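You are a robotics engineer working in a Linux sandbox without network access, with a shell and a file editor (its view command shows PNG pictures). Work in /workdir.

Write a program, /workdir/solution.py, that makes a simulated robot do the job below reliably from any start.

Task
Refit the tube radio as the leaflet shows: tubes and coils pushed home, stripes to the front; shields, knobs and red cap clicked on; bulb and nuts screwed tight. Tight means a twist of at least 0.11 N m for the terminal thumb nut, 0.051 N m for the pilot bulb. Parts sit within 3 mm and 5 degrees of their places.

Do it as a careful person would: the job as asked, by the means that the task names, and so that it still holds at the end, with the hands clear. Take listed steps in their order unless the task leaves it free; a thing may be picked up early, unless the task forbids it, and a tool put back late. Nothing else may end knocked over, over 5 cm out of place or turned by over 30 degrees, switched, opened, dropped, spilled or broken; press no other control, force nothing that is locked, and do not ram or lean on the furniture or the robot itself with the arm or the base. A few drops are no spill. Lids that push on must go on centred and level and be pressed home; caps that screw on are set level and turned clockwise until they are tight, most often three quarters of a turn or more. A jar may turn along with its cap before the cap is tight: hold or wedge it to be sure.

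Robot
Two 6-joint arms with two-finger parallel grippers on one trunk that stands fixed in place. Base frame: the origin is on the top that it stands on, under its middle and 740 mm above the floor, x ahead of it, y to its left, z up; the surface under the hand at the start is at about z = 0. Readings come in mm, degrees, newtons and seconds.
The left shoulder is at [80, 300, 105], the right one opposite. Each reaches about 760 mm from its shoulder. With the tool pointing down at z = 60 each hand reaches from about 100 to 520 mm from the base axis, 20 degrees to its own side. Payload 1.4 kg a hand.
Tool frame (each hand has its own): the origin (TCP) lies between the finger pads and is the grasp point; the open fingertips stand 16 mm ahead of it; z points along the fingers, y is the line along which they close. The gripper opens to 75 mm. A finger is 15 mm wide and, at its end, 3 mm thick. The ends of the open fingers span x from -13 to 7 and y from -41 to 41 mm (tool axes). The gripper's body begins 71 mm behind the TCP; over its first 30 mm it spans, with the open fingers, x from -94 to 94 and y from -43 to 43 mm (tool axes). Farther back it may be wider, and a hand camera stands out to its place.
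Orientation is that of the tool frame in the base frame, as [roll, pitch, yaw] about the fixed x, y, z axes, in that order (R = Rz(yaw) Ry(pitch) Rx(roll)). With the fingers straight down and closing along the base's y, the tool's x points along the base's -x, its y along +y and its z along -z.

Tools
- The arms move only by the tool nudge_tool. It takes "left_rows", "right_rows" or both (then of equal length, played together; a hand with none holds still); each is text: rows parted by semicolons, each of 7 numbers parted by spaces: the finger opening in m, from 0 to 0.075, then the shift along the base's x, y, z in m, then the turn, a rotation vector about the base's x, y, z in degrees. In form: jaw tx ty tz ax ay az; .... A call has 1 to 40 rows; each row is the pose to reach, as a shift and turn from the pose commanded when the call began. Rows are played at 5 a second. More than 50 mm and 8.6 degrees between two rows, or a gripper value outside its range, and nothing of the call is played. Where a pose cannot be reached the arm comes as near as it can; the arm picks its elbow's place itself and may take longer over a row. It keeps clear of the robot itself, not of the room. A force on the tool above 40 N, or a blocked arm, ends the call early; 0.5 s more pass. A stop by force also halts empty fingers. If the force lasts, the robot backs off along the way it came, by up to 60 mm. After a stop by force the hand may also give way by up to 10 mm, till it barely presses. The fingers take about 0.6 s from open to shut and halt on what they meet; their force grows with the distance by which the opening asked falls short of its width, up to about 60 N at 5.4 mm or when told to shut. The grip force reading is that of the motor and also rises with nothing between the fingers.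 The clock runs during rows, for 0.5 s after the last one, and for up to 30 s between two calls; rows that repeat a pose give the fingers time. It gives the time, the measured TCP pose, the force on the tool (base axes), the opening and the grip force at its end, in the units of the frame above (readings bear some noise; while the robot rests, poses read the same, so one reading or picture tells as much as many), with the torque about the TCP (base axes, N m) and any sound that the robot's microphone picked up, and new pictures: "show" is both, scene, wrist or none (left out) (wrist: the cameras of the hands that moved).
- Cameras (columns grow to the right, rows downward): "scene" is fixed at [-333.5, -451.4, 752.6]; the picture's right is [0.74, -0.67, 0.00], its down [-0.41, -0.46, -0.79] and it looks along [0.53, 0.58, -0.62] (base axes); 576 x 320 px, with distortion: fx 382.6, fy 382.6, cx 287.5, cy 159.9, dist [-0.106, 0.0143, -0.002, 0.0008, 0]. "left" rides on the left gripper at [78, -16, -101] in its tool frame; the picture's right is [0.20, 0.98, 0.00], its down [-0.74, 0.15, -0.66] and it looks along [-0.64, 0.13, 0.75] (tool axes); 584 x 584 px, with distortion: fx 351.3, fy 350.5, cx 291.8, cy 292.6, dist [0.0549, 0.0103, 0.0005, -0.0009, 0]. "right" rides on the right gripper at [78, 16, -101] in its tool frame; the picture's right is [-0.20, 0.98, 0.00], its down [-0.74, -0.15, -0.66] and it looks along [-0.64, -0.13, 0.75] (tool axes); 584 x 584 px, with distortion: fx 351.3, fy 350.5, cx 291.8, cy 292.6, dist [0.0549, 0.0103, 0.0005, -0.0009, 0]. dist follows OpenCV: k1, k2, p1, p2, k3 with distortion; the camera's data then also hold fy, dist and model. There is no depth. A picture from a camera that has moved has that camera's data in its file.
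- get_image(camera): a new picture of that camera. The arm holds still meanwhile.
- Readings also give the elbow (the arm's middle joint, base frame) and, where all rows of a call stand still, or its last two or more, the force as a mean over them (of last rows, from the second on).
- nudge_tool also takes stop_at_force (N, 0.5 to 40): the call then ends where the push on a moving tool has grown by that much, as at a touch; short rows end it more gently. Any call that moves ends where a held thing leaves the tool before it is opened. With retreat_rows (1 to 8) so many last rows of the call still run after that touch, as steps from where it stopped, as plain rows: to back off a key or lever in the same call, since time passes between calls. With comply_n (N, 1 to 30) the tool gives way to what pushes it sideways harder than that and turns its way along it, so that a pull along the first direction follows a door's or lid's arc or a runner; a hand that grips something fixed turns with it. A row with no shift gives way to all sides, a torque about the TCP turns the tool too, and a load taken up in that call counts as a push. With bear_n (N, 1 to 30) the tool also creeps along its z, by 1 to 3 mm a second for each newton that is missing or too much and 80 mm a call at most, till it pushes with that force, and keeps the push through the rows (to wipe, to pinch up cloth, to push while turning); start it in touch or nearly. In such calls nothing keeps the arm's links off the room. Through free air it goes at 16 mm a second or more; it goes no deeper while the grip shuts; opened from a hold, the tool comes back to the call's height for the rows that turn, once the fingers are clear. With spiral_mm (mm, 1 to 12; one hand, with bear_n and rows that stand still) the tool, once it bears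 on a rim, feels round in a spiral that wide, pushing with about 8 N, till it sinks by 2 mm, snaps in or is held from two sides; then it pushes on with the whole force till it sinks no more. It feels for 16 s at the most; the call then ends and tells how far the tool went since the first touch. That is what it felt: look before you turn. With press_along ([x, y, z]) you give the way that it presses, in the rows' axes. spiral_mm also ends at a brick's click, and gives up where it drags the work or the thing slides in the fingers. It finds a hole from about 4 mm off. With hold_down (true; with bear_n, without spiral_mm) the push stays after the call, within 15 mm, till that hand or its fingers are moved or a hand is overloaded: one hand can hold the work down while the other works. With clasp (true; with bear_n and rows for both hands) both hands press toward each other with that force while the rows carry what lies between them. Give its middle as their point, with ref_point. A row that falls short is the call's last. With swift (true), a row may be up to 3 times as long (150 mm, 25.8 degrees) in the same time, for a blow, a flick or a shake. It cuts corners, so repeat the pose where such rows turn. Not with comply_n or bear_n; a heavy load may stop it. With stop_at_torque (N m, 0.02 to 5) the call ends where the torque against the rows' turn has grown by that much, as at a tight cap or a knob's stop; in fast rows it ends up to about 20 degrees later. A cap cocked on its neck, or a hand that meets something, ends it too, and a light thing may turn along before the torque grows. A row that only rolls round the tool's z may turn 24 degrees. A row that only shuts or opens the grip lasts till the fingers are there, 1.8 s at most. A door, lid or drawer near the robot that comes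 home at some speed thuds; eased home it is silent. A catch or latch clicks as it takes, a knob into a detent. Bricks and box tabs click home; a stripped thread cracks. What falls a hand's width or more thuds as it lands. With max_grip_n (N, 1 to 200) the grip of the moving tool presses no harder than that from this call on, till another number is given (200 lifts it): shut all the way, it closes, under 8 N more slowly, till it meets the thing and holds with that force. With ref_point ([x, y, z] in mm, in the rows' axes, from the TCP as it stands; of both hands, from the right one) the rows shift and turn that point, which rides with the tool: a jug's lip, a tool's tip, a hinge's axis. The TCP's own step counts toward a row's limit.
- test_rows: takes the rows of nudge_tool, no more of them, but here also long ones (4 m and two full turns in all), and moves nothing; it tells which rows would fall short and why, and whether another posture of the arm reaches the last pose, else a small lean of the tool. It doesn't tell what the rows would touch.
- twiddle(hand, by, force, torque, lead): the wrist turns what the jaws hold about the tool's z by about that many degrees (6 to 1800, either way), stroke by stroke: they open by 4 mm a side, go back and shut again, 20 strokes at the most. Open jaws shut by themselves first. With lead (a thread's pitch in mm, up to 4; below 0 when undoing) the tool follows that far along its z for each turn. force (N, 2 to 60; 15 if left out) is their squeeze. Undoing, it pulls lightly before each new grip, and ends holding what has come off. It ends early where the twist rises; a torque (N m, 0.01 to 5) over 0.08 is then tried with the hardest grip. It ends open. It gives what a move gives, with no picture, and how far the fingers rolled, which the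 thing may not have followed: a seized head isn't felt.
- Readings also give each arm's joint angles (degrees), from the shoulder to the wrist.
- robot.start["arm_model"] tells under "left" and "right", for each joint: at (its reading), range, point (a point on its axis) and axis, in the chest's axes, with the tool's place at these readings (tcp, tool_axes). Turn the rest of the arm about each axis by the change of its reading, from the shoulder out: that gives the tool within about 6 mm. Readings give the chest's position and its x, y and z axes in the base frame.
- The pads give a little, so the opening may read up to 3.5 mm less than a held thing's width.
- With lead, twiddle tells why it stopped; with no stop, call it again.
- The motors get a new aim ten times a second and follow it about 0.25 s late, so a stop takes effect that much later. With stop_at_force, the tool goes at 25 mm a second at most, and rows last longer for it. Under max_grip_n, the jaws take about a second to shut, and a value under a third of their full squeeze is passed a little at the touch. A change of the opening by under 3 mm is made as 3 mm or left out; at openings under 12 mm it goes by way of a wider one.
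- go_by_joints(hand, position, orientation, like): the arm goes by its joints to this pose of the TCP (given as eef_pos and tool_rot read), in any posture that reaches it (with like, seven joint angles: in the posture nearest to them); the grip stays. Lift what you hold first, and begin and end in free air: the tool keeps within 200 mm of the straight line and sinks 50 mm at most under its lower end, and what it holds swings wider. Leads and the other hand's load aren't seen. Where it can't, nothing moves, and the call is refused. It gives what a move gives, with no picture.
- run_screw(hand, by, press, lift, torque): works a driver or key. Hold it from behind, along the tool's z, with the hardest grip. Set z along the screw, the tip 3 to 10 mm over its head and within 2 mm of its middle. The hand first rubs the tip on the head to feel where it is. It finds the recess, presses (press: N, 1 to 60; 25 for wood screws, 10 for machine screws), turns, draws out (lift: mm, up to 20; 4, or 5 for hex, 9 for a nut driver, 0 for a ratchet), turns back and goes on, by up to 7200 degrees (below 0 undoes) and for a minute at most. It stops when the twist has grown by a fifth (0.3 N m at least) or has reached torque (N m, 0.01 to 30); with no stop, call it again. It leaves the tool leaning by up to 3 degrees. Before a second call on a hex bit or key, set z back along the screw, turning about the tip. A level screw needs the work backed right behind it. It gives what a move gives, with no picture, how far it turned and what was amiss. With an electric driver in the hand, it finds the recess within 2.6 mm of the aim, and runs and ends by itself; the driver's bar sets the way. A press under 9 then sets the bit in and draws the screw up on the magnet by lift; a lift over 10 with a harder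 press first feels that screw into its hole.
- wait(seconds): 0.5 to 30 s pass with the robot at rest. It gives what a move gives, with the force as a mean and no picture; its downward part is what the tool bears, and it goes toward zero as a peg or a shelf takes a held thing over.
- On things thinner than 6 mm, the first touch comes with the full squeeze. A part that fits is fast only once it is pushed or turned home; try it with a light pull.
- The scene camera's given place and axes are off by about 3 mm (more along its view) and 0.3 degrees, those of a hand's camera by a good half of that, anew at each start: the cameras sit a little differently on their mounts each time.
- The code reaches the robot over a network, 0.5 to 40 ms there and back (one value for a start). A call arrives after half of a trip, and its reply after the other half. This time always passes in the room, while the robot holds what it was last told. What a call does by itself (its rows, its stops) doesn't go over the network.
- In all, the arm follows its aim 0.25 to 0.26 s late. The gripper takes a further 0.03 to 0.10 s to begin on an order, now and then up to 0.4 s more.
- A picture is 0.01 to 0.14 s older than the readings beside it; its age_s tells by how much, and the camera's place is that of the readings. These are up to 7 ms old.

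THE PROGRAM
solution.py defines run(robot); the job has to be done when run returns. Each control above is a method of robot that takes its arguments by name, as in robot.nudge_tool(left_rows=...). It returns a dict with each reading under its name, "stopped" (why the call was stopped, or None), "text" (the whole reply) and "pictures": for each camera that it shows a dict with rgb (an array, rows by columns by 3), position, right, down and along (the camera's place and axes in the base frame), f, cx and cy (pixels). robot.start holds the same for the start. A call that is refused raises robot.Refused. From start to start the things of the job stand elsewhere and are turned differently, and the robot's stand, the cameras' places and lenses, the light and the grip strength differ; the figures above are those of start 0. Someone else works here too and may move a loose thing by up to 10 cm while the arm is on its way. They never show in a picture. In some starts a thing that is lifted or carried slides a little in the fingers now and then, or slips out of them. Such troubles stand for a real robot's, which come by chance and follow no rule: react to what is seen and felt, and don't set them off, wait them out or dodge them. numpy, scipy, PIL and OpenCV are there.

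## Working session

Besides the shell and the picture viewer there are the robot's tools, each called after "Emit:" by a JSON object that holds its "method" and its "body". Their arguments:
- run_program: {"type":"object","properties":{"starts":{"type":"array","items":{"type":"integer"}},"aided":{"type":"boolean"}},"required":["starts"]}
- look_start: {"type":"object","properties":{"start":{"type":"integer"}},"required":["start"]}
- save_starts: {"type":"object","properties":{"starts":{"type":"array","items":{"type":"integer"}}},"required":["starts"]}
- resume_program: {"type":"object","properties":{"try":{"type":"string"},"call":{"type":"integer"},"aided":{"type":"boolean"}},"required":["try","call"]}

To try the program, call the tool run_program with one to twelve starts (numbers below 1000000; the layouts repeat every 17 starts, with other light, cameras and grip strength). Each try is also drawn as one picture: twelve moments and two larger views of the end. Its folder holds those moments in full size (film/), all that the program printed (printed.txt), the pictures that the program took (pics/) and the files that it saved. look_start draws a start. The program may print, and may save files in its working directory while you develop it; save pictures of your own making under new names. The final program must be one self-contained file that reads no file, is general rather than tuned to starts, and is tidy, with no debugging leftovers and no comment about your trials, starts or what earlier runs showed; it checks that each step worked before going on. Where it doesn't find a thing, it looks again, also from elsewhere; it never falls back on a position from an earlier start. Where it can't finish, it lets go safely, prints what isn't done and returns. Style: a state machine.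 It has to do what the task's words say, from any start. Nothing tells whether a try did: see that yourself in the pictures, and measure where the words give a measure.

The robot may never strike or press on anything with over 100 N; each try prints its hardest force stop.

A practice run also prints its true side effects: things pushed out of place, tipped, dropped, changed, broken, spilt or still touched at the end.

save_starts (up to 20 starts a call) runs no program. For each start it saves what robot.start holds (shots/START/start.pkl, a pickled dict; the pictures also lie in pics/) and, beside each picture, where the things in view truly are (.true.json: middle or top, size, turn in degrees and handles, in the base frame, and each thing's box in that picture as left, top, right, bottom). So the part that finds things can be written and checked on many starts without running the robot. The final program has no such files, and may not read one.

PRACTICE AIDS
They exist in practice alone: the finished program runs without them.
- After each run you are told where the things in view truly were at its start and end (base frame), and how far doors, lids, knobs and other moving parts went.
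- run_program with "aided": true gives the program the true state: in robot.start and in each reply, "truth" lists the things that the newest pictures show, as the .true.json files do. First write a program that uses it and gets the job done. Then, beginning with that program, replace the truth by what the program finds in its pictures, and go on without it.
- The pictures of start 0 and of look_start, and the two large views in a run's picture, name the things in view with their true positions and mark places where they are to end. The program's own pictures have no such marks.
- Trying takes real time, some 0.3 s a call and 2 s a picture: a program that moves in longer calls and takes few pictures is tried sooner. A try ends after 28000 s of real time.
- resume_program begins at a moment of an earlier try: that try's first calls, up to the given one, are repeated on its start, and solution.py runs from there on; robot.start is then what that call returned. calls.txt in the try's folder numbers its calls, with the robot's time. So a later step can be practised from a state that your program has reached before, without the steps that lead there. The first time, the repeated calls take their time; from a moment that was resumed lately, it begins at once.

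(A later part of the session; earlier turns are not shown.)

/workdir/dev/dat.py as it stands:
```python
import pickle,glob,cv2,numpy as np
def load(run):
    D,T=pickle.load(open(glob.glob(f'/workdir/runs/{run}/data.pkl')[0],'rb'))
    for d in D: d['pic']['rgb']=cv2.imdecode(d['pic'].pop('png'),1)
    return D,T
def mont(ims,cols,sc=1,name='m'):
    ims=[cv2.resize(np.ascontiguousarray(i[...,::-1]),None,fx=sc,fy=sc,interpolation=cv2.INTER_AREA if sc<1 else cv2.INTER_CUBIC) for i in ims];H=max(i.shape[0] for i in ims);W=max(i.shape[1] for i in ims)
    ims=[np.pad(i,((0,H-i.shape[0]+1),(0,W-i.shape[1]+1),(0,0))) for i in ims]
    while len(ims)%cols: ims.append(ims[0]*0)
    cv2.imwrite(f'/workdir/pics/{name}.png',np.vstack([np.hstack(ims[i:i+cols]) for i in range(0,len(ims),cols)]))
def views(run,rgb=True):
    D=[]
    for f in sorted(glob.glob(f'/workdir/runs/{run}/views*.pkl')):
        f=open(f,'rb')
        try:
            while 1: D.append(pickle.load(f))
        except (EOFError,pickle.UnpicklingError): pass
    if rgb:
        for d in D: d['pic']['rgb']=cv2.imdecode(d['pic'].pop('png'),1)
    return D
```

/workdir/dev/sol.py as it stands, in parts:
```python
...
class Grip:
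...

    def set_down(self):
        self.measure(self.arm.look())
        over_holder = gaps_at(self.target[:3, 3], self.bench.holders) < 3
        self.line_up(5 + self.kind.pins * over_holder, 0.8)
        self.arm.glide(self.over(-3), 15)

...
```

```bash
cd /workdir; for r in 69 74 76; do echo == $r; grep -n -E "stock|^stand|TROUBLE|STOP|heard [^s]|not where|Not done" runs/028_start$r/printed.txt | cut -c1-330 | head -40; done
```

```text
== 69
3:The rectifier tube is not where it was.
4:The rectifier tube is not where it was.
7:The rectifier tube is not where it was.
8:The rectifier tube is not where it was.
9:The rectifier tube is not where it was.
11:The power tube is not where it was.
== 74
1:The tube shield is not where it was.
2:The tube shield is not where it was.
== 76
1:The tube shield is not where it was.
2:The tube shield is not where it was.
3:The tube shield is not where it was.
4:The tube shield is not where it was.
5:The tube shield is not where it was.
6:The tube shield is not where it was.
16:Not done: tube shield, rectifier tube, power tube, power tube.
```

```bash
cd /workdir; for r in 69 74 76; do echo == $r; grep -n -E "stock|^stand|TROUBLE|STOP|heard [^s]|^DONE" runs/028_start$r/log.txt | cut -c1-300 | awk '!/stock missing/' | head -60; done
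```

```text
== 69
25:  stock +larkno77 +yelcoi72 +thunut71 +smakno71 +slitub70 +redcap69 +smakno68 +pilbul65 +redcoi65 +blucoi64 +slitub63 +powtub56 +thunut54 +tubshi52 +powtub51 missing ['tube shield', 'rectifier tube']
27:  stock +larkno78 +tubshi43![479. -9. 20.] -larkno77 missing ['rectifier tube']
29:  stock +pilbul67 -pilbul65 missing ['rectifier tube']
31:  stock +tubshi48 missing ['rectifier tube']
35:  stock +smakno68 +tubshi43![479. -9. 20.] +tubshi40![481. -84. 20.] -smakno68 -tubshi43![479. -9. 20.] missing ['rectifier tube']
37:  stock +smakno70 +blucoi67 -smakno68 -blucoi64 missing ['rectifier tube']
45:  stock +thunut72 -thunut71 missing ['rectifier tube']
55:  stock +smakno74 -smakno71 missing ['rectifier tube']
57:  stock +slitub64 +thunut62 -slitub63 -thunut54 missing ['rectifier tube']
58:stand [2.1 0.2] clutter [('[608.4 -502.6]', '[67.5 98.2]'), ('[612. 698.]', '[83.2 54.9]')] leaflet [76. 213. 150.] holders ['[108.1 67.5]', '[116. 34.]']
63:  stock +thunut56 -thunut72 missing ['rectifier tube']
99:DONE 1 thumb nut 735 True T[0. 0. 0.] y-68/-90 t0/0
104:  stock +thunut73 -thunut62 missing ['rectifier tube']
147:DONE 2 thumb nut 1009 True T[0. 0. 0.] y-100/-90 t0/0
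152:  stock +pilbul76 -pilbul67 missing ['rectifier tube']
192:DONE 3 pilot bulb 1217 True T[0. 0. 0.] y-38/-90 t0/0
197:  stock +redcap69 -redcap69 missing ['rectifier tube']
212:  stock +redcap55![320. -500. 20.] -redcap69![320. -500. 20.] missing ['rectifier tube']
239:DONE 4 red cap 1328 True T[0. 0. 0.5] y120/-90 t0/0
244:  stock +larkno76 -larkno78 missing ['rectifier tube']
281:DONE 5 large knob 1423 True T[0. 0. -0.] y-124/-90 t0/0
286:  stock +smakno70 -smakno74 missing ['rectifier tube']
321:DONE 6 small knob 1502 True T[0. 0. -0.] y-159/-90 t0/0
326:  stock +smakno68 -smakno70 missing ['rectifier tube']
332:TROUBLE pick small knob Trouble('the small knob does not show under the hand')
340:DONE 7 small knob 1537 True T[0. 130. -0.] y-159/-90 t0/0
345:  stock +blucoi63 -blucoi67 missing ['rectifier tube']
372:DONE 8 blue coil 1590 True T[0. 0. 0.] y-91/-90 t0/0
377:  stock +redcoi65 -redcoi65 missing ['rectifier tube']
434:DONE 9 red coil 1716 True T[0. 0. 0.] y-91/-90 t0/0
439:  stock +yelcoi50![464. -319. 17.] -yelcoi72 missing ['rectifier tube']
457:  stock +yelcoi62![215. -184. 17.] -yelcoi50![220. -200. 17.] missing ['rectifier tube']
475:  stock +yelcoi67![217. -199. 35.] -yelcoi62![220. -200. 35.] missing ['rectifier tube']
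502:DONE 10 yellow coil 1883 True T[0. 0. 0.] y-89/-90 t0/0
507:  stock +slitub64 -slitub70 missing ['rectifier tube']
535:DONE 11 slim tube 1952 True T[0. 0. 0.] y-90/-90 t0/0
540:  stock +slitub58 -slitub64 missing ['rectifier tube']
569:DONE 12 slim tube 2011 True T[0. 0. 0.] y-90/-90 t0/0
575:  stock +tubshi48 -tubshi52 missing ['rectifier tube']
590:  stock +tubshi54![221. -201. 41.] -tubshi48![220. -200. 41.] missing ['rectifier tube']
618:DONE 13 tube shield 2123 True T[0. 0. 0.] y-107/-90 t0/0
624:  stock +tubshi42 -tubshi48 missing ['rectifier tube']
639:  stock +tubshi46![141. 620. 41.] -tubshi42![140. 620. 41.] missing ['rectifier tube']
666:DONE 14 tube shield 2246 True T[0. 0. 0.] y-104/-90 t0/0
716:  stock +powtub54 +powtub51 -powtub56 -powtub51 -tubshi43![479. -9. 20.] -tubshi40![481. -84. 20.] missing ['rectifier tube']
718:  stock +powtub56 -powtub54 missing ['rectifier tube']
735:  stock +rectub32![525. 608. 57.] missing []
740:  stock +rectub48![552. 612. 20.] -rectub32![525. 608. 57.] missing []
746:TROUBLE plan rectifier tube Trouble('no hand gets at the rectifier tube')
752:  stock -rectub48![552. 612. 20.] missing ['rectifier tube']
756:  stock +rectub42![553. 608. 20.] missing []
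762:  stock -rectub42![553. 608. 20.] missing ['rectifier tube']
815:  stock +powtub57 +powtub57 -powtub56 -powtub51 missing ['rectifier tube']
817:  stock +powtub59 -powtub57 missing ['rectifier tube']
839:TROUBLE search rectifier tube Trouble('the rectifier tube is not to be found')
844:  stock +powtub60 -powtub59 missing ['rectifier tube']
883:  stock +powtub61 +powtub50 +rectub34![521. 607. 57.] -powtub60 -powtub57 missing []
888:  stock +rectub53![553. 610. 20.] -rectub34![521. 607. 57.] missing []
906:  stock +rectub28![88. 645. 20.] -rectub53![140. 620. 20.] missing []
916:TROUBLE pick rectifier tube Trouble('the fingers missed the rectifier tube')
== 74
24:  stock +thunut81 +thunut74 +redcap73 +larkno72 +smakno71 +blucoi70 +redcoi66 +smakno65 +slitub64 +slitub64 +yelcoi64 +powtub57 +powtub56 +rectub56 +tubshi46 +pilbul32 missing ['tube shield']
30:  stock +blucoi70 +tubshi36![531. -257. 20.] -blucoi70 missing []
31:stand [-0.4 0.7] clutter [('[664. -800.]', '[84. 72.]'), ('[652. 392.]', '[54.9 54.9]')] leaflet [76. 213. 150.] holders ['[72.2 108.7]', '[116. 34.]']
36:  stock +thunut75 -thunut81 missing []
69:DONE 1 thumb nut 562 True T[0. 0. 0.] y37/-90 t0/0
74:  stock +thunut84 -thunut74 missing []
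108:DONE 2 thumb nut 842 True T[0. 0. 0.] y136/-90 t0/0
113:  stock +pilbul85 -pilbul32 missing []
158:DONE 3 pilot bulb 1047 True T[0. 0. 0.] y-140/-90 t0/0
163:  stock +redcap70 -redcap73 missing []
178:  stock +redcap62![260. -556. 13.] -redcap70![260. -560. 13.] missing []
205:DONE 4 red cap 1144 True T[0. 0. 0.5] y-137/-90 t0/0
210:  stock +larkno72 -larkno72 missing []
237:DONE 5 large knob 1204 True T[0. 0. -0.] y-91/-90 t0/0
242:  stock +smakno76 -smakno71 missing []
267:DONE 6 small knob 1260 True T[0. 0. -0.] y-64/-90 t0/0
272:  stock +smakno71 -smakno65 missing []
296:DONE 7 small knob 1313 True T[0. 0. -0.] y127/-90 t0/0
301:  stock +blucoi65 -blucoi70 missing []
328:DONE 8 blue coil 1362 True T[0. 0. 0.] y-90/-90 t0/0
333:  stock +yelcoi71 -yelcoi64 missing []
361:DONE 9 yellow coil 1412 True T[0. 0. 0.] y-91/-90 t0/0
366:  stock +redcoi64 -redcoi66 missing []
394:DONE 10 red coil 1467 True T[0. 0. 0.] y-91/-90 t0/0
399:  stock +slitub65 -slitub64 missing []
427:DONE 11 slim tube 1530 True T[0. 0. 0.] y-90/-90 t0/0
432:  stock +slitub58 -slitub64 missing []
460:DONE 12 slim tube 1613 True T[0. 0. 0.] y-90/-90 t0/0
466:  stock +tubshi38 -tubshi46 missing []
484:  stock +tubshi45![263. -558. 20.] -tubshi38![260. -560. 20.] missing []
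511:DONE 13 tube shield 1751 True T[0. 0. 0.] y170/-90 t0/0
517:  stock -tubshi36![531. -257. 20.] missing ['tube shield']
524:  stock +tubshi49![543. -134. 20.] missing []
530:  stock -tubshi49![543. -134. 20.] missing ['tube shield']
582:  stock +powtub63 +rectub62 +powtub54 -powtub57 -powtub56 -rectub56 missing ['tube shield']
610:  stock +tubshi49 missing []
616:  stock +tubshi41 -tubshi49 missing []
632:  stock +tubshi43![163. -498. 20.] -tubshi41![160. -500. 20.] missing []
660:DONE 14 tube shield 2184 True T[0. 0. 0.] y-161/-90 t0/0
665:  stock +rectub48 -rectub62 missing []
694:DONE 15 rectifier tube 2259 True T[1. 0. 0.] y-90/-90 t1/0
699:  stock +powtub52 -powtub63 missing []
727:DONE 16 power tube 2326 True T[0. 0. 0.5] y-90/-90 t0/0
732:  stock +powtub42 -powtub54 missing []
759:DONE 17 power tube 2398 True T[1. -1. 0.5] y-90/-90 t1/0
== 76
25:  stock +larkno84 +redcap77 +thunut77 +yelcoi76 +smakno74 +thunut74 +slitub70 +powtub70 +blucoi70 +slitub69 +redcoi69 +smakno68 +pilbul60 +rectub58 +tubshi51 +tubshi50 +larkno47![704. -325. 18.] missing ['power tube']
35:  stock +slitub70 +powtub70 -powtub70 -slitub69 missing ['power tube']
37:  stock +thunut79 +thunut78 +rectub61 +pilbul38![544. 393. 8.] -thunut77 -thunut74 -rectub58 missing ['power tube']
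39:  stock +slitub71 +rectub62 +tubshi38![546. 273. 20.] -slitub70 -rectub61 missing ['power tube']
43:  stock +smakno81 +pilbul71 +tubshi53 -smakno74 -pilbul60 -tubshi51 missing ['power tube']
49:  stock +smakno81 +tubshi55 -smakno81 -tubshi53 missing ['power tube']
57:  stock +slitub71 -slitub71 missing ['power tube']
58:stand [1.4 -0.3] clutter [('[669.6 -395.2]', '[68.5 91.3]'), ('[670. 790.]', '[80.4 54.9]')] leaflet [76. 213. 150.] holders ['[106.5 67.4]', '[37.3 117.7]']
63:  stock +thunut79 -thunut79 missing ['power tube']
96:DONE 1 thumb nut 713 True T[0. 0. 0.] y150/-90 t0/0
101:  stock +thunut83 -thunut78 missing ['power tube']
135:DONE 2 thumb nut 956 True T[0. 0. 0.] y64/-90 t0/0
140:  stock +pilbul81 -pilbul71 missing ['power tube']
180:DONE 3 pilot bulb 1156 True T[0. 0. 0.] y-137/-90 t0/0
185:  stock +redcap62 -redcap77 missing ['power tube']
222:DONE 4 red cap 1247 True T[0. 0. 0.5] y-166/-90 t0/0
227:  stock +larkno83 -larkno84 missing ['power tube']
254:DONE 5 large knob 1320 True T[0. 0. -0.] y-7/-90 t0/0
259:  stock +smakno73 -smakno81 missing ['power tube']
295:DONE 6 small knob 1418 True T[0. 0. -0.] y59/-90 t0/0
300:  stock +smakno69 -smakno68 missing ['power tube']
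336:DONE 7 small knob 1497 True T[0. 0. -0.] y-163/-90 t0/0
341:  stock +blucoi66 -blucoi70 missing ['power tube']
369:DONE 8 blue coil 1551 True T[0. 0. 0.] y-90/-90 t0/0
374:  stock +yelcoi69 -yelcoi76 missing ['power tube']
412:DONE 9 yellow coil 1651 True T[0. 0. 0.] y-89/-90 t0/0
417:  stock +redcoi67 -redcoi69 missing ['power tube']
443:DONE 10 red coil 1713 True T[0. 0. 0.] y-91/-90 t0/0
448:  stock +slitub68 -slitub71 missing ['power tube']
478:DONE 11 slim tube 1775 True T[0. 0. 0.] y-90/-90 t0/0
483:  stock +slitub67 -slitub70 missing ['power tube']
512:DONE 12 slim tube 1831 True T[0. 0. 0.] y-90/-90 t0/0
518:  stock +tubshi52 -tubshi55 missing ['power tube']
565:DONE 13 tube shield 1979 True T[0. 0. 0.] y-131/-90 t0/0
571:  stock -tubshi50 missing ['power tube']
575:  stock +tubshi46 missing ['power tube']
582:  stock -tubshi46 missing ['power tube']
593:  stock -tubshi38![546. 273. 20.] missing ['tube shield', 'power tube']
597:  stock +powtub28![536. 294. 56.] missing ['tube shield']
614:  stock +tubshi42![547. 85. 20.] missing []
620:  stock -tubshi42![547. 85. 20.] missing ['tube shield']
639:  stock +tubshi28![601. -250. 20.] missing []
645:  stock -tubshi28![601. -250. 20.] missing ['tube shield']
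649:  stock -larkno47![704. -325. 18.] missing ['tube shield']
656:  stock +tubshi53![549. 178. 20.] missing []
662:  stock -tubshi53![549. 178. 20.] missing ['tube shield']
715:  stock +powtub63 +rectub59 +tubshi35 -powtub70 -rectub62 -powtub28![536. 294. 56.] -pilbul38![544. 393. 8.] missing ['power tube']
738:TROUBLE insert tube shield Trouble('the tube shield does not go into its place')
764:TROUBLE insert tube shield Trouble('the tube shield does not go into its place')
790:TROUBLE insert tube shield Trouble('the tube shield does not go into its place')
816:TROUBLE insert tube shield Trouble('the tube shield does not go into its place')
843:TROUBLE insert tube shield Trouble('the tube shield does not go into its place')
869:TROUBLE insert tube shield Trouble('the tube shield does not go into its place')
888:  heard pop
896:TROUBLE insert tube shield Trouble('the tube shield does not go into its place')
922:TROUBLE insert tube shield Trouble('the tube shield does not go into its place')
948:TROUBLE insert tube shield Trouble('the tube shield does not go into its place')
```

```bash
cd /workdir; sed -n '513,600p;710,745p' runs/028_start76/log.txt | cut -c1-200; cat dev/t6.py | head -40; cat dev/hv.py
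```

```text
 CHOOSE s27 1830.8 real 2273 cpu 223
 INSPECT  1830.8 real 2273 cpu 223
   look [485.8 -89.4 19.7] (204, 'left', '[31.4 174.4 118.3]')
   look [485.8 -89.4 19.7] (205, 'right', '[19.5 41. 165.6]')
   look [485.8 -89.4 19.7] (206, 'right', '[-19.7 -131.9 108.6]')
  stock +tubshi52 -tubshi55 missing ['power tube']
  insp 206 0.55 (0.52, '[-0.9 0.5 0.]', 'T[-0.9 -1.1 0.3] y86/176 t90/90')
 PLAN s28 1851.0 real 2290 cpu 225
MOVE tube shield 1851 cost 7.3 right pitch 54 [484.9 -88.9 19.7] -> [332. 242. 50.] True wider 0 cpu 0.1
 PICK  1851.0 real 2291 cpu 225
  refit 207 [-1. 1.2 -0. 0. 0. 2.5] 0.20 False T[-1.7 -2.2 0.3] y86/178 t90/90
  refit 208 [-0.1 -0.9 -0.1 0. -0. -0.1] 0.25 False T[-1.4 -1.3 0.4] y86/178 t90/90
  close [-0.1 -0. -0.4 0.1 0. 0.1] 39.0 trim [-2.4 -1.6 -2.2]
  meas 209 [-0.3 0.8 -0.2 -0.4 0.1 0.5] 0.51/63 T[-0.2 -0.9 0.9] y1/92 t90/90 
 INSERT  1873.9 real 2309 cpu 226
  meas 210 [-0.1 0.1 -1.8 0. -0.2 -0.] 0.85/105 T[-0.1 0.1 0.4] y-131/-40 t1/0 SLIP
  plate [-0. -0.3 -0.2 -0. 0. -0.]
  line [-0.2 0.3 1.9] trim [-1.3 0.8 5.6] 1885
  meas 211 [0.1 0.1 -0.2 -0.1 0.1 0.1] 0.84/103 T[-0.6 0.5 -0.2] y-131/-40 t1/1 
  plate [1.1 -1.1 0.3 -0. -0. -0.2]
  line [-1.1 1. 1.8] trim [1. 0.3 2.2] 1900
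   push 5 [-0.4 -0.7 4.5 -0.3 0.8] [0.3 2.5 5.4] 
   push 8 [-1.3 -0.9 3.1 -0.3 1.1] [-0.1 0.4 7.2] 
   push 11 [-2.7 -2.6 1. -0.7 1.5] [1.1 0.5 10.8] 
   push 14 [-3.8 -2.8 -0.5 -0.7 1.8] [-1.1 -2. 14.3] 
   push 3 [0.4 -0.6 4.7 0.2 0.5] [0.4 0.3 5.] 
   push 1 [0.5 -0.2 6.2 -0. 0.6] [-0.6 -1.2 -1.1] 
  touched [-0.6 -0.7 0.7]
  meas 212 [0.4 0. 0.4 0. -0.1 -0.] 0.82/100 T[0.8 1.2 0.3] y-131/-40 t0/0 
  plate [0.2 -0.8 0.1 -0.1 -0. -0.]
  line [1.2 -0.7 0.2] trim [0.6 -0.1 0.9] 1933
  feel 2 1 [-0.3 -1.2 1.2]
   push 5 [-1.1 -1.2 -0.6 -0.6 0.7] [-0.1 1.3 6.1] 
   push 3 [-1.3 -0.5 0.3 -0.4 0.5] [1.7 6. 4.6] 
   push 1 [-0.7 -0.2 1.1 -0.3 0.3] [-0.2 3.4 2.3] 
 CHECK  1950.7 real 2442 cpu 227
  gauge 213 1.6 T[0. 0. 1.] y-130/-90 t0/0
 PLAN s29 1951.4 real 2443 cpu 227
MOVE tube shield 1956 cost 0.2 left pitch 12 [332. 242. 92.6] -> [332. 242. 51.6] True wider 0 cpu 0.1
 PICK  1956.5 real 2446 cpu 227
  refit 214 [-0.1 0. 0. 0. 0. 0.] 0.42 False T[0.1 -0. -0.6] y-130/-90 t0/0
  refit 215 [0.3 0.2 0. 0. 0. 0.] 0.58 False T[-0.3 -0.2 -0.6] y-130/-90 t0/0
  close [-0.6 -0. 0. -0. -0.2 -0.1] 38.2 trim [-0.4 -0.7 0.1]
 FASTEN  1966.6 real 2456 cpu 227
   push 8 [-0.7 -2.2 0.5 -0.4 0.2] [1.1 0.2 8.] 
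   push 12 [-1.2 -2.7 0.1 -0.4 0.4] [-2.9 0.6 9.7] 
  heard snap
   push 16 [-1. -2.6 -1.3 -0.4 0.4] [-1.5 -0.2 14.3] snap
   push 3 [-0. -1.8 -0.3 -0.3 -0.] [1.2 -1.1 5.2] snap
   push 1 [0.2 -1.5 -0.1 -0.2 -0.1] [-1.9 1.4 0.5] snap
 CHECK  1978.0 real 2479 cpu 227
  gauge 216 0.0 T[0. 0. 0.] y-131/-90 t0/0
DONE 13 tube shield 1979 True T[0. 0. 0.] y-131/-90 t0/0
 CHOOSE s30 1978.7 real 2480 cpu 227
 INSPECT  1978.7 real 2480 cpu 227
   look [131. -120.7 19.7] (217, 'left', '[131.2 76.7 81.3]')
   look [131. -120.7 19.7] (218, 'right', '[62.5 23. 200.2]')
   look [131. -120.7 19.7] (219, 'right', '[-103.8 -37.2 128.]')
  stock -tubshi50 missing ['power tube']
  insp 219 0.50 None
   look [131. -120.7 20.] (220, 'right', '[-46.7 -157.8 223.5]')
   look [131. -120.7 20.] (221, 'left', '[-15.8 81.7 268.7]')
  stock +tubshi46 missing ['power tube']
 SEARCH  2010.9 real 2505 cpu 230
 CHOOSE s31 2010.9 real 2505 cpu 230
 INSPECT  2010.9 real 2505 cpu 230
   look [131.1 -120.1 19.7] (222, 'left', '[130.8 75.9 80.6]')
   look [131.1 -120.1 19.7] (223, 'right', '[64. 22.9 199.5]')
   look [131.1 -120.1 19.7] (224, 'right', '[-104. -37.1 127.5]')
  stock -tubshi46 missing ['power tube']
  insp 224 0.46 None
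   look [131.1 -120.1 20.] (225, 'right', '[-46.7 -157. 224.]')
   look [131.1 -120.1 20.] (226, 'left', '[-16. 81.7 267.2]')
  stock missing ['power tube']
 SEARCH  2045.7 real 2534 cpu 234
 CHOOSE s32 2045.7 real 2534 cpu 234
 INSPECT  2045.7 real 2534 cpu 234
   look [546.1 273.2 19.7] (227, 'left', '[-43.8 -156.4 137.]')
   look [546.1 273.2 19.7] (228, 'left', '[-24.8 -45.9 204.6]')
   look [546.1 273.2 19.7] (229, 'left', '[-46.4 130.9 156.5]')
  stock -tubshi38![546. 273. 20.] missing ['tube shield', 'power tube']
  insp 229 0.38 None
   look [546.1 273.2 20.] (230, 'left', '[-93.6 -46.2 259.8]')
   look [546.1 273.2 20.] (231, 'left', '[-35.4 64.5 269.5]')
  stock +powtub28![536. 294. 56.] missing ['tube shield']
 SEARCH  2067.1 real 2559 cpu 236
   look [130. -122. 10.] (232, 'right', '[8.4 2.3 240.]')
  stock missing ['tube shield']
   look [80. 70.9 55.] (294, 'left', '[8.5 -3.6 239.8]')
   look [350.6 486.3 35.] (295, 'left', '[-135.1 -73. 210.9]')
   look [350.6 486.3 35.] (296, 'left', '[-134.8 28.6 220.2]')
   look [339.2 -173.7 35.] (297, 'right', '[-203.3 -130. 224.]')
   look [339.2 -173.7 35.] (298, 'right', '[-123.3 54.5 221.6]')
  stock +powtub63 +rectub59 +tubshi35 -powtub70 -rectub62 -powtub28![536. 294. 56.] -pilbul38![544. 393. 8.] missing ['power tube']
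 CHOOSE s36 2442.6 real 2864 cpu 277
 INSPECT  2442.6 real 2864 cpu 277
 PLAN s37 2442.6 real 2864 cpu 277
MOVE tube shield 2443 cost 7.6 right pitch 75 [130.3 -119.3 19.7] -> [332. 102. 50.] True wider 0 cpu 0.2
 PICK  2442.6 real 2866 cpu 278
  refit 299 [-1.2 -0.5 0.1 0. -0. 1.8] 0.35 False T[1.2 -2.4 0.2] y17/-73 t90/90
  refit 300 [0.1 1.1 -0. -0. 0. -1.8] 0.24 False T[0.8 -2.2 0.2] y17/-75 t90/90
  close [-0.6 -0. 0.3 0.1 0.1 0.] 39.0 trim [-0.4 -1.4 -0.4]
  meas 301 [-1. 0.6 0.5 -0.1 -0.9 0.4] 0.33/41 T[-1.4 -0.3 0.3] y101/-72 t90/89 
 INSERT  2458.2 real 2879 cpu 278
  meas 302 [-0.2 0. 0.4 -0. -0.4 0.1] 0.69/85 T[-0.5 -0.4 -2.4] y-172/-80 t178/0 
  plate [0. 0. 0. 0. 0. 0.]
  line [-0.1 0.2 0.5] trim [-0.9 -0.3 -0.6] 2468
  meas 303 [0.7 -0.9 -2.9 0.2 2.6 -0.7] 0.68/71 T[-2.1 0.1 1.] y-176/-83 t174/7 
  plate [0. 0. 0. 0. 0. 0.]
  line [-8.8 -9.2 -66.2] trim [-10. -10. -5.] 2483
   push 5 [-4.3 -0.1 75.5 3. -0.4] [2. 1.5 4.5] 
   push 8 [-5.3 -2.2 74.3 2.3 -0.2] [2.2 1.6 8.5] 
   push 11 [-6.4 -2.7 72.9 1.7 0.2] [3. 1.2 9.9] 
   push 14 [-6.8 -2.9 71.7 1.5 0.2] [3.1 0.5 14.5] 
   push 3 [-5.4 -3.5 75.8 2.6 -0.6] [1. 0.9 5.1] 
   push 1 [-5.8 -4.7 76.6 2.1 -0.5] [1.2 0.2 -1.7] 
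TROUBLE insert tube shield Trouble('the tube shield does not go into its place')
 RECOVER  2498.7 real 2978 cpu 279
  meas 304 [1.6 0.3 1.3 -0.1 -0.2 0.3] 0.41/52 T[1.5 -0.1 2.9] y64/-31 t87/90 
  line [-0.5 0.3 0.3] trim [-0.3 -1.5 -0.3] 2510
 CHOOSE s38 2514.8 real 2998 cpu 279
 INSPECT  2514.8 real 2998 cpu 279
 PLAN s39 2514.8 real 2998 cpu 279
MOVE tube shield 2515 cost 7.8 right pitch 60 [128.8 -118.1 19.7] -> [332. 102. 50.] True wider 0 cpu 0.2
from sol import *
from dat import *
import os,time,sys
np.set_printoptions(precision=1,suppress=True,linewidth=190)
def loadv(run,final=True,keep=None):
    D=views(run,False);M={}
    V=[]
    for i,d in enumerate(D):
        if keep and not keep(i,d): continue
        h=d['hand'];last=[x for x in D if x['hand']==h][-1];m=Calibration(h,d['mount']);m.values=(last if final else d)['values']
        d['pic']['rgb']=cv2.imdecode(d['pic'].pop('png'),1)
        v=View(d['pic'],m,d['joints'],d['width'],last['gains']);v.tag=d['tag'];v.truth=d['truth'];v.gains=last['gains'];v.number=i;v.clock=d['clock'];V.append(v)
    return V
def mosaic(V,step=2.5,x=(-250,800),y=(-1100,1100),z=0):
    X,Y=np.mgrid[x[1]:x[0]:-step,y[1]:y[0]:-step];P=np.dstack([X,Y,X*0+z]);out=np.zeros(X.shape+(3,),np.uint8);best=np.full(X.shape,1e9)
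    for v in V:
        p=v.project(P);d=length(P-v.eye)/v.eye[2];ok=(v.classes_at(p)>0)&(d<best)
        out[ok]=np.clip(cv2.remap(v.rgb,np.float32(p),None,1)*v.gains,0,255)[ok];best[ok]=d[ok]
    return out
LAY=pickle.load(open('/workdir/dev/LAY.pkl','rb'))
def world(run):
    C=pickle.load(open(f'/workdir/runs/{run}/cal.pkl','rb'))[0];T=LAY[int(run.split('start')[1])%17];c=[t['centre'] for t in T if t['name']=='radio chassis'][0]
    return C,T,C@inverse(pose((c[0]+2,c[1],50)))
def poly(im,v,P,col=(0,255,255),closed=True): cv2.polylines(im,[np.int32(v.project(P)*16)],closed,col,1,cv2.LINE_AA,4)
K={k.name:k for k,_ in STEPS};K['terminal thumb nut']=NUT;K['red bulb cap']=CAP
RUNS=['014_start18','014_start19','014_start22','014_start25','015_start40','015_start44','015_start46','015_start47','015_start48','015_start49','015_start50']
def tframes(t,W):
    k=K[t['name']];c=np.array(t['centre'])
    if t['tilt']<45: return [W@pose((c[0],c[1],t['foot_top_z'][0]+k.pins),rot(2,t['yaw']+90))]
    return [W@pose((c[0],c[1],0),rot(2,t['yaw']+a))@k.rests[1] for a in ((90,270) if k.pins else (180,))]
def eye(F,v): return placed(inverse(F),v.eye)
def cont(k): return lambda F,v:k.contour(eye(F,v))
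def seeing(V,k,F,far=420,blocks=()):
    P=placed(F,np.concatenate([ring(k.radius,z,np.arange(0,360,60)) for z in (2,k.height)]))
    return sorted([v for v in V if (v.classes_at(v.project(P))>0).all() and length(v.eye-F[:3,3])<far and in_sight(P,v.eye,blocks).all()],key=lambda v:length(v.eye-F[:3,3]))
def crop(v,k,F,size=220,draw=True,c=None,zoom=1.25):
    m=placed(F,k.middle);p=v.project(m);s=size/(np.hypot(k.radius*2,k.height)*zoom*351/((m-v.eye)@v.camera[:3,2]))
    A=np.array([[-s,0,size/2+s*p[0]],[0,-s,size/2+s*p[1]]]);im=cv2.warpAffine((255*(v.rgb*v.gains/255).clip(0,1)**.8).astype(np.uint8),A,(size,size),flags=cv2.INTER_CUBIC)
    if draw:
        for q in v.project(placed(F,(c or cont(k))(F,v)[0]))@A[:,:2].T+A[:,2]: cv2.circle(im,tuple(np.int32(q*16).tolist()),10,(0,255,255),-1,cv2.LINE_AA,4)
from t6 import *
def held(run):
    H=[];f=open(f'/workdir/runs/{run}/held.pkl','rb')
    try:
        while 1:H.append(pickle.load(f))
    except EOFError:pass
    return {h[0]:h for h in H}
if __name__=='__main__':
  ims=[]
  for a in sys.argv[1:]:
    r,ns=a.split(':');run=r.replace('_','_start');ns=[int(n) for n in ns.split(',')];H=held(run)
    for v in loadv(run,False,lambda i,d:i in ns):
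        _,name,F=H[v.number]
        for dr in (1,0)[:1+(v.number==ns[0])][::-1]:
            im=crop(v,K[name],F,300,draw=dr,zoom=1.15);cv2.putText(im,f'{r} {v.number}',(2,12),0,.45,(255,255,0));ims.append(im)
  mont(ims,5,name='hv')
```

View /workdir/runs/028_start76/film.png

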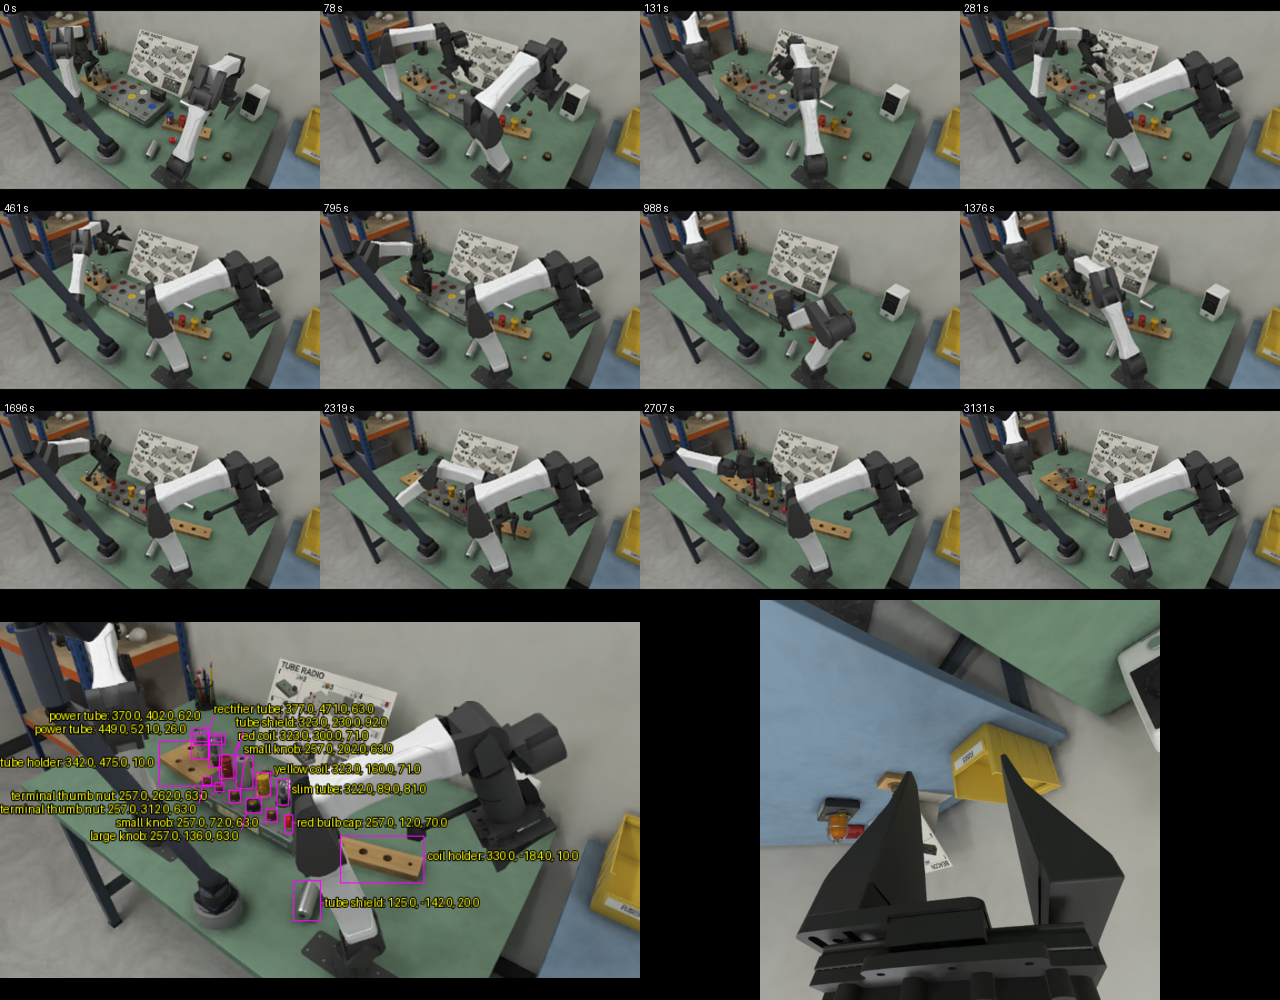

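```bash
cd /workdir/dev; cat dat.py; cat > mv.py <<'E'
from dat import *
import sys
for r in sys.argv[1:]:
    run=r.replace('_','_start');D=views(run,False);seen={};print('==',run)
    for i,d in enumerate(D):
        for t in d['truth']:
            c=np.array(t.get('centre',(0,0,0)),float);L=seen.setdefault(t['name'],[])
            for e in L:
                if np.linalg.norm(e['c']-c)<4 and abs(e['tilt']-t.get('tilt',0))<6: e['last']=(i,round(d['clock']));e['n']+=1;break
            else: L.append(dict(c=c,tilt=t.get('tilt',0),first=(i,round(d['clock'])),last=(i,round(d['clock'])),n=1,tag=d['tag']))
    for n,L in seen.items():
        L=[e for e in L if e['n']>3 or e['tag'] not in ('pick','insert','set_down','recover','fasten')]
        if len(L)>1: print(n,' | '.join(f"{e['c'].astype(int).tolist()} t{e['tilt']} v{e['first'][0]}-{e['last'][0]} {e['first'][1]}-{e['last'][1]}s" for e in L)[:900])
E
export OMP_NUM_THREADS=1 OPENBLAS_NUM_THREADS=1; python mv.py 028_76 028_69 028_74| grep -E "==|tube|pen|cup"
```

```text
import pickle,glob,cv2,numpy as np
def load(run):
    D,T=pickle.load(open(glob.glob(f'/workdir/runs/{run}/data.pkl')[0],'rb'))
    for d in D: d['pic']['rgb']=cv2.imdecode(d['pic'].pop('png'),1)
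    return D,T
def mont(ims,cols,sc=1,name='m'):
    ims=[cv2.resize(np.ascontiguousarray(i[...,::-1]),None,fx=sc,fy=sc,interpolation=cv2.INTER_AREA if sc<1 else cv2.INTER_CUBIC) for i in ims];H=max(i.shape[0] for i in ims);W=max(i.shape[1] for i in ims)
    ims=[np.pad(i,((0,H-i.shape[0]+1),(0,W-i.shape[1]+1),(0,0))) for i in ims]
    while len(ims)%cols: ims.append(ims[0]*0)
    cv2.imwrite(f'/workdir/pics/{name}.png',np.vstack([np.hstack(ims[i:i+cols]) for i in range(0,len(ims),cols)]))
def views(run,rgb=True):
    D=[]
    for f in sorted(glob.glob(f'/workdir/runs/{run}/views*.pkl')):
        f=open(f,'rb')
        try:
            while 1: D.append(pickle.load(f))
        except (EOFError,pickle.UnpicklingError): pass
    if rgb:
        for d in D: d['pic']['rgb']=cv2.imdecode(d['pic'].pop('png'),1)
    return D
== 028_start76
slim tube [310, 513, 50] t0 v0-199 10-1795s | [304, 443, 50] t0 v0-191 10-1730s | [323, 90, 80] t0 v195-352 1775-3113s | [323, 230, 80] t0 v203-352 1831-3113s
tube shield [121, -133, 20] t90 v0-312 10-2593s | [475, -102, 20] t90 v0-208 10-1869s | [323, 230, 92] t0 v213-352 1951-3113s | [324, 88, 179] t178 v302-344 2464-2993s | [124, -136, 20] t90 v305-348 2518-3059s | [322, 89, 173] t179 v320-350 2683-3070s | [125, -142, 20] t90 v329-336 2823-2909s
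power tube [383, 541, 62] t0 v0-67 10-468s | [370, 402, 62] t0 v0-352 10-3113s | [449, 521, 26] t106 v68-352 480-3113s
== 028_start69
slim tube [279, 474, 50] t0 v0-218 10-1974s | [270, 405, 50] t0 v0-210 10-1908s | [273, 40, 80] t0 v214-496 1952-3616s | [273, 180, 80] t0 v222-496 2011-3616s
tube shield [99, -10, 20] t90 v0-227 10-2042s | [104, 129, 20] t90 v0-242 10-2158s | [222, -167, 41] t0 v230-233 2071-2084s | [273, 180, 91] t0 v237-496 2123-3616s | [141, 652, 41] t0 v245-248 2187-2204s | [273, 40, 91] t0 v252-496 2246-3616s
power tube [352, 501, 62] t0 v0-492 10-3586s | [336, 362, 62] t0 v0-484 10-3517s | [342, 165, 92] t1 v488-496 3564-3616s | [341, 240, 92] t1 v496-496 3616-3616s
rectifier tube [344, 431, 63] t0 v0-69 10-470s | [496, 464, 21] t83 v70-71 476-484s | [484, 462, 21] t83 v72-264 491-2312s | [553, 644, 21] t84 v265-391 2316-2965s | [144, 657, 21] t83 v394-449 2988-3254s | [140, 652, 57] t0 v452-455 3276-3297s | [264, 654, 57] t0 v458-463 3337-3363s | [143, 655, 57] t0 v466-470 3398-3412s | [341, 85, 93] t0 v474-496 3459-3616s
pen [566, 695, 75] t83 v277-392 2364-2970s | [589, 682, 75] t96 v310-310 2544-2544s | [584, 693, 75] t96 v410-434 3065-3169s
== 028_start74
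slim tube [339, 130, 50] t0 v0-185 10-1567s | [347, 61, 50] t0 v0-177 10-1491s | [323, -310, 80] t0 v181-302 1530-2398s | [323, -170, 80] t0 v189-302 1613-2398s
tube shield [149, -736, 20] t90 v0-193 10-1638s | [373, -789, 20] t90 v0-267 10-2086s | [254, -586, 20] t90 v197-201 1677-1700s | [323, -170, 91] t0 v205-302 1751-2398s | [153, -527, 20] t90 v270-274 2108-2131s | [323, -310, 91] t0 v278-288 2184-2270s
power tube [405, 173, 62] t0 v0-298 10-2353s | [420, 33, 62] t0 v0-290 10-2283s | [391, -185, 92] t0 v294-302 2326-2398s | [392, -111, 92] t1 v302-302 2398-2398s
rectifier tube [413, 103, 63] t0 v0-282 10-2212s | [392, -265, 93] t1 v286-302 2259-2398s
```

```bash
cd /workdir/dev; grep -n -E "look .*\((6[4-9]|7[0-3])," ../runs/028_start76/log.txt; echo;  grep -n -E "look .*\((6[6-9]|7[0-3]|26[3-6]|27[4-8])," ../runs/028_start69/log.txt; cat > vw.py <<'E'
from dat import *
import sys
ims=[]
for a in sys.argv[1:]:
    r,ns=a.split(':');D=views(r.replace('_','_start'),False)
    for n in ns.split(','):
        d=D[int(n)];im=np.ascontiguousarray(cv2.imdecode(d['pic']['png'],1));cv2.putText(im,f'{r} {n}',(4,20),0,.7,(255,255,0),2);ims.append(im);print(r,n,d['hand'],d['joints'].round(),d['tag'])
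mont(ims,4 if len(ims)>3 else len(ims),.62 if len(ims)>3 else .8,name='vw')
E
python vw.py 028_76:66,67,68,69 028_69:68,69,70,71
```

```text
50:   look [718. 292. 10.] (64, 'left', '[-229.2 -0.4 280.]')
52:   look [640. 418. 10.] (65, 'left', '[-92.1 37.7 222.5]')
54:   look [718. 352. 10.] (66, 'left', '[-187.6 70.9 294.9]')
56:   look [148. 628. 10.] (67, 'left', '[-4.1 6.8 238.9]')
61:   look [523.5 446.2 7.] (68, 'left', '[-149.2 -8.1 149.1]')
62:   look [523.5 446.2 7.] (69, 'left', '[-46.4 -20.1 205.9]')

52:   look [658. -104. 10.] (66, 'right', '[-14.9 -268.8 107.9]')
54:   look [-8. -308. 10.] (67, 'left', '[26.5 150.4 248.1]')
56:   look [148. 622. 10.] (68, 'left', '[-3.4 5.8 239.8]')
61:   look [542.2 419. 7.] (69, 'left', '[-176. -5.2 116.2]')
62:   look [542.2 419. 7.] (70, 'left', '[-59.8 -19.8 202.5]')
689:   look [-8. 46. 10.] (263, 'left', '[15.9 37.4 237.3]')
691:   look [598. -200. 10.] (264, 'right', '[-39.2 -15.4 239.9]')
693:   look [392.3 32.3 55.] (265, 'right', '[-20.4 32.4 231.4]')
694:   look [509.5 -162.6 55.] (266, 'right', '[-44.8 -19.7 285.]')
702:   look [392.3 -32.3 55.] (274, 'right', '[-24.1 38.3 238.6]')
703:   look [509.5 162.6 55.] (275, 'left', '[-45.9 23. 288.3]')
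704:   look [519.7 397.7 55.] (276, 'left', '[-48.8 -5.2 286.8]')
705:   look [420. 602.1 55.] (277, 'left', '[-40.7 -26.7 286.5]')
706:   look [236.1 735.8 55.] (278, 'left', '[-24.5 -43.6 288.8]')
028_76 66 left [ 29.  42. -34. -33. -48.  77.] survey
028_76 67 left [102.   7.  14. -21. -24.  75.] survey
028_76 68 left [ 31.  31. -11. -36. -27.  -0.] inspect
028_76 69 left [ 33.  42. -29. -18. -24.  51.] inspect
028_69 68 left [101.  16.   2. -22. -25.  80.] survey
028_69 69 left [ 16.  16.  11. -64.  -0. -37.] inspect
028_69 70 left [ 36.  37. -18. -34. -29.  66.] inspect
028_69 71 left [  13.   51.  -45.  -12.    1. -103.] pick
```

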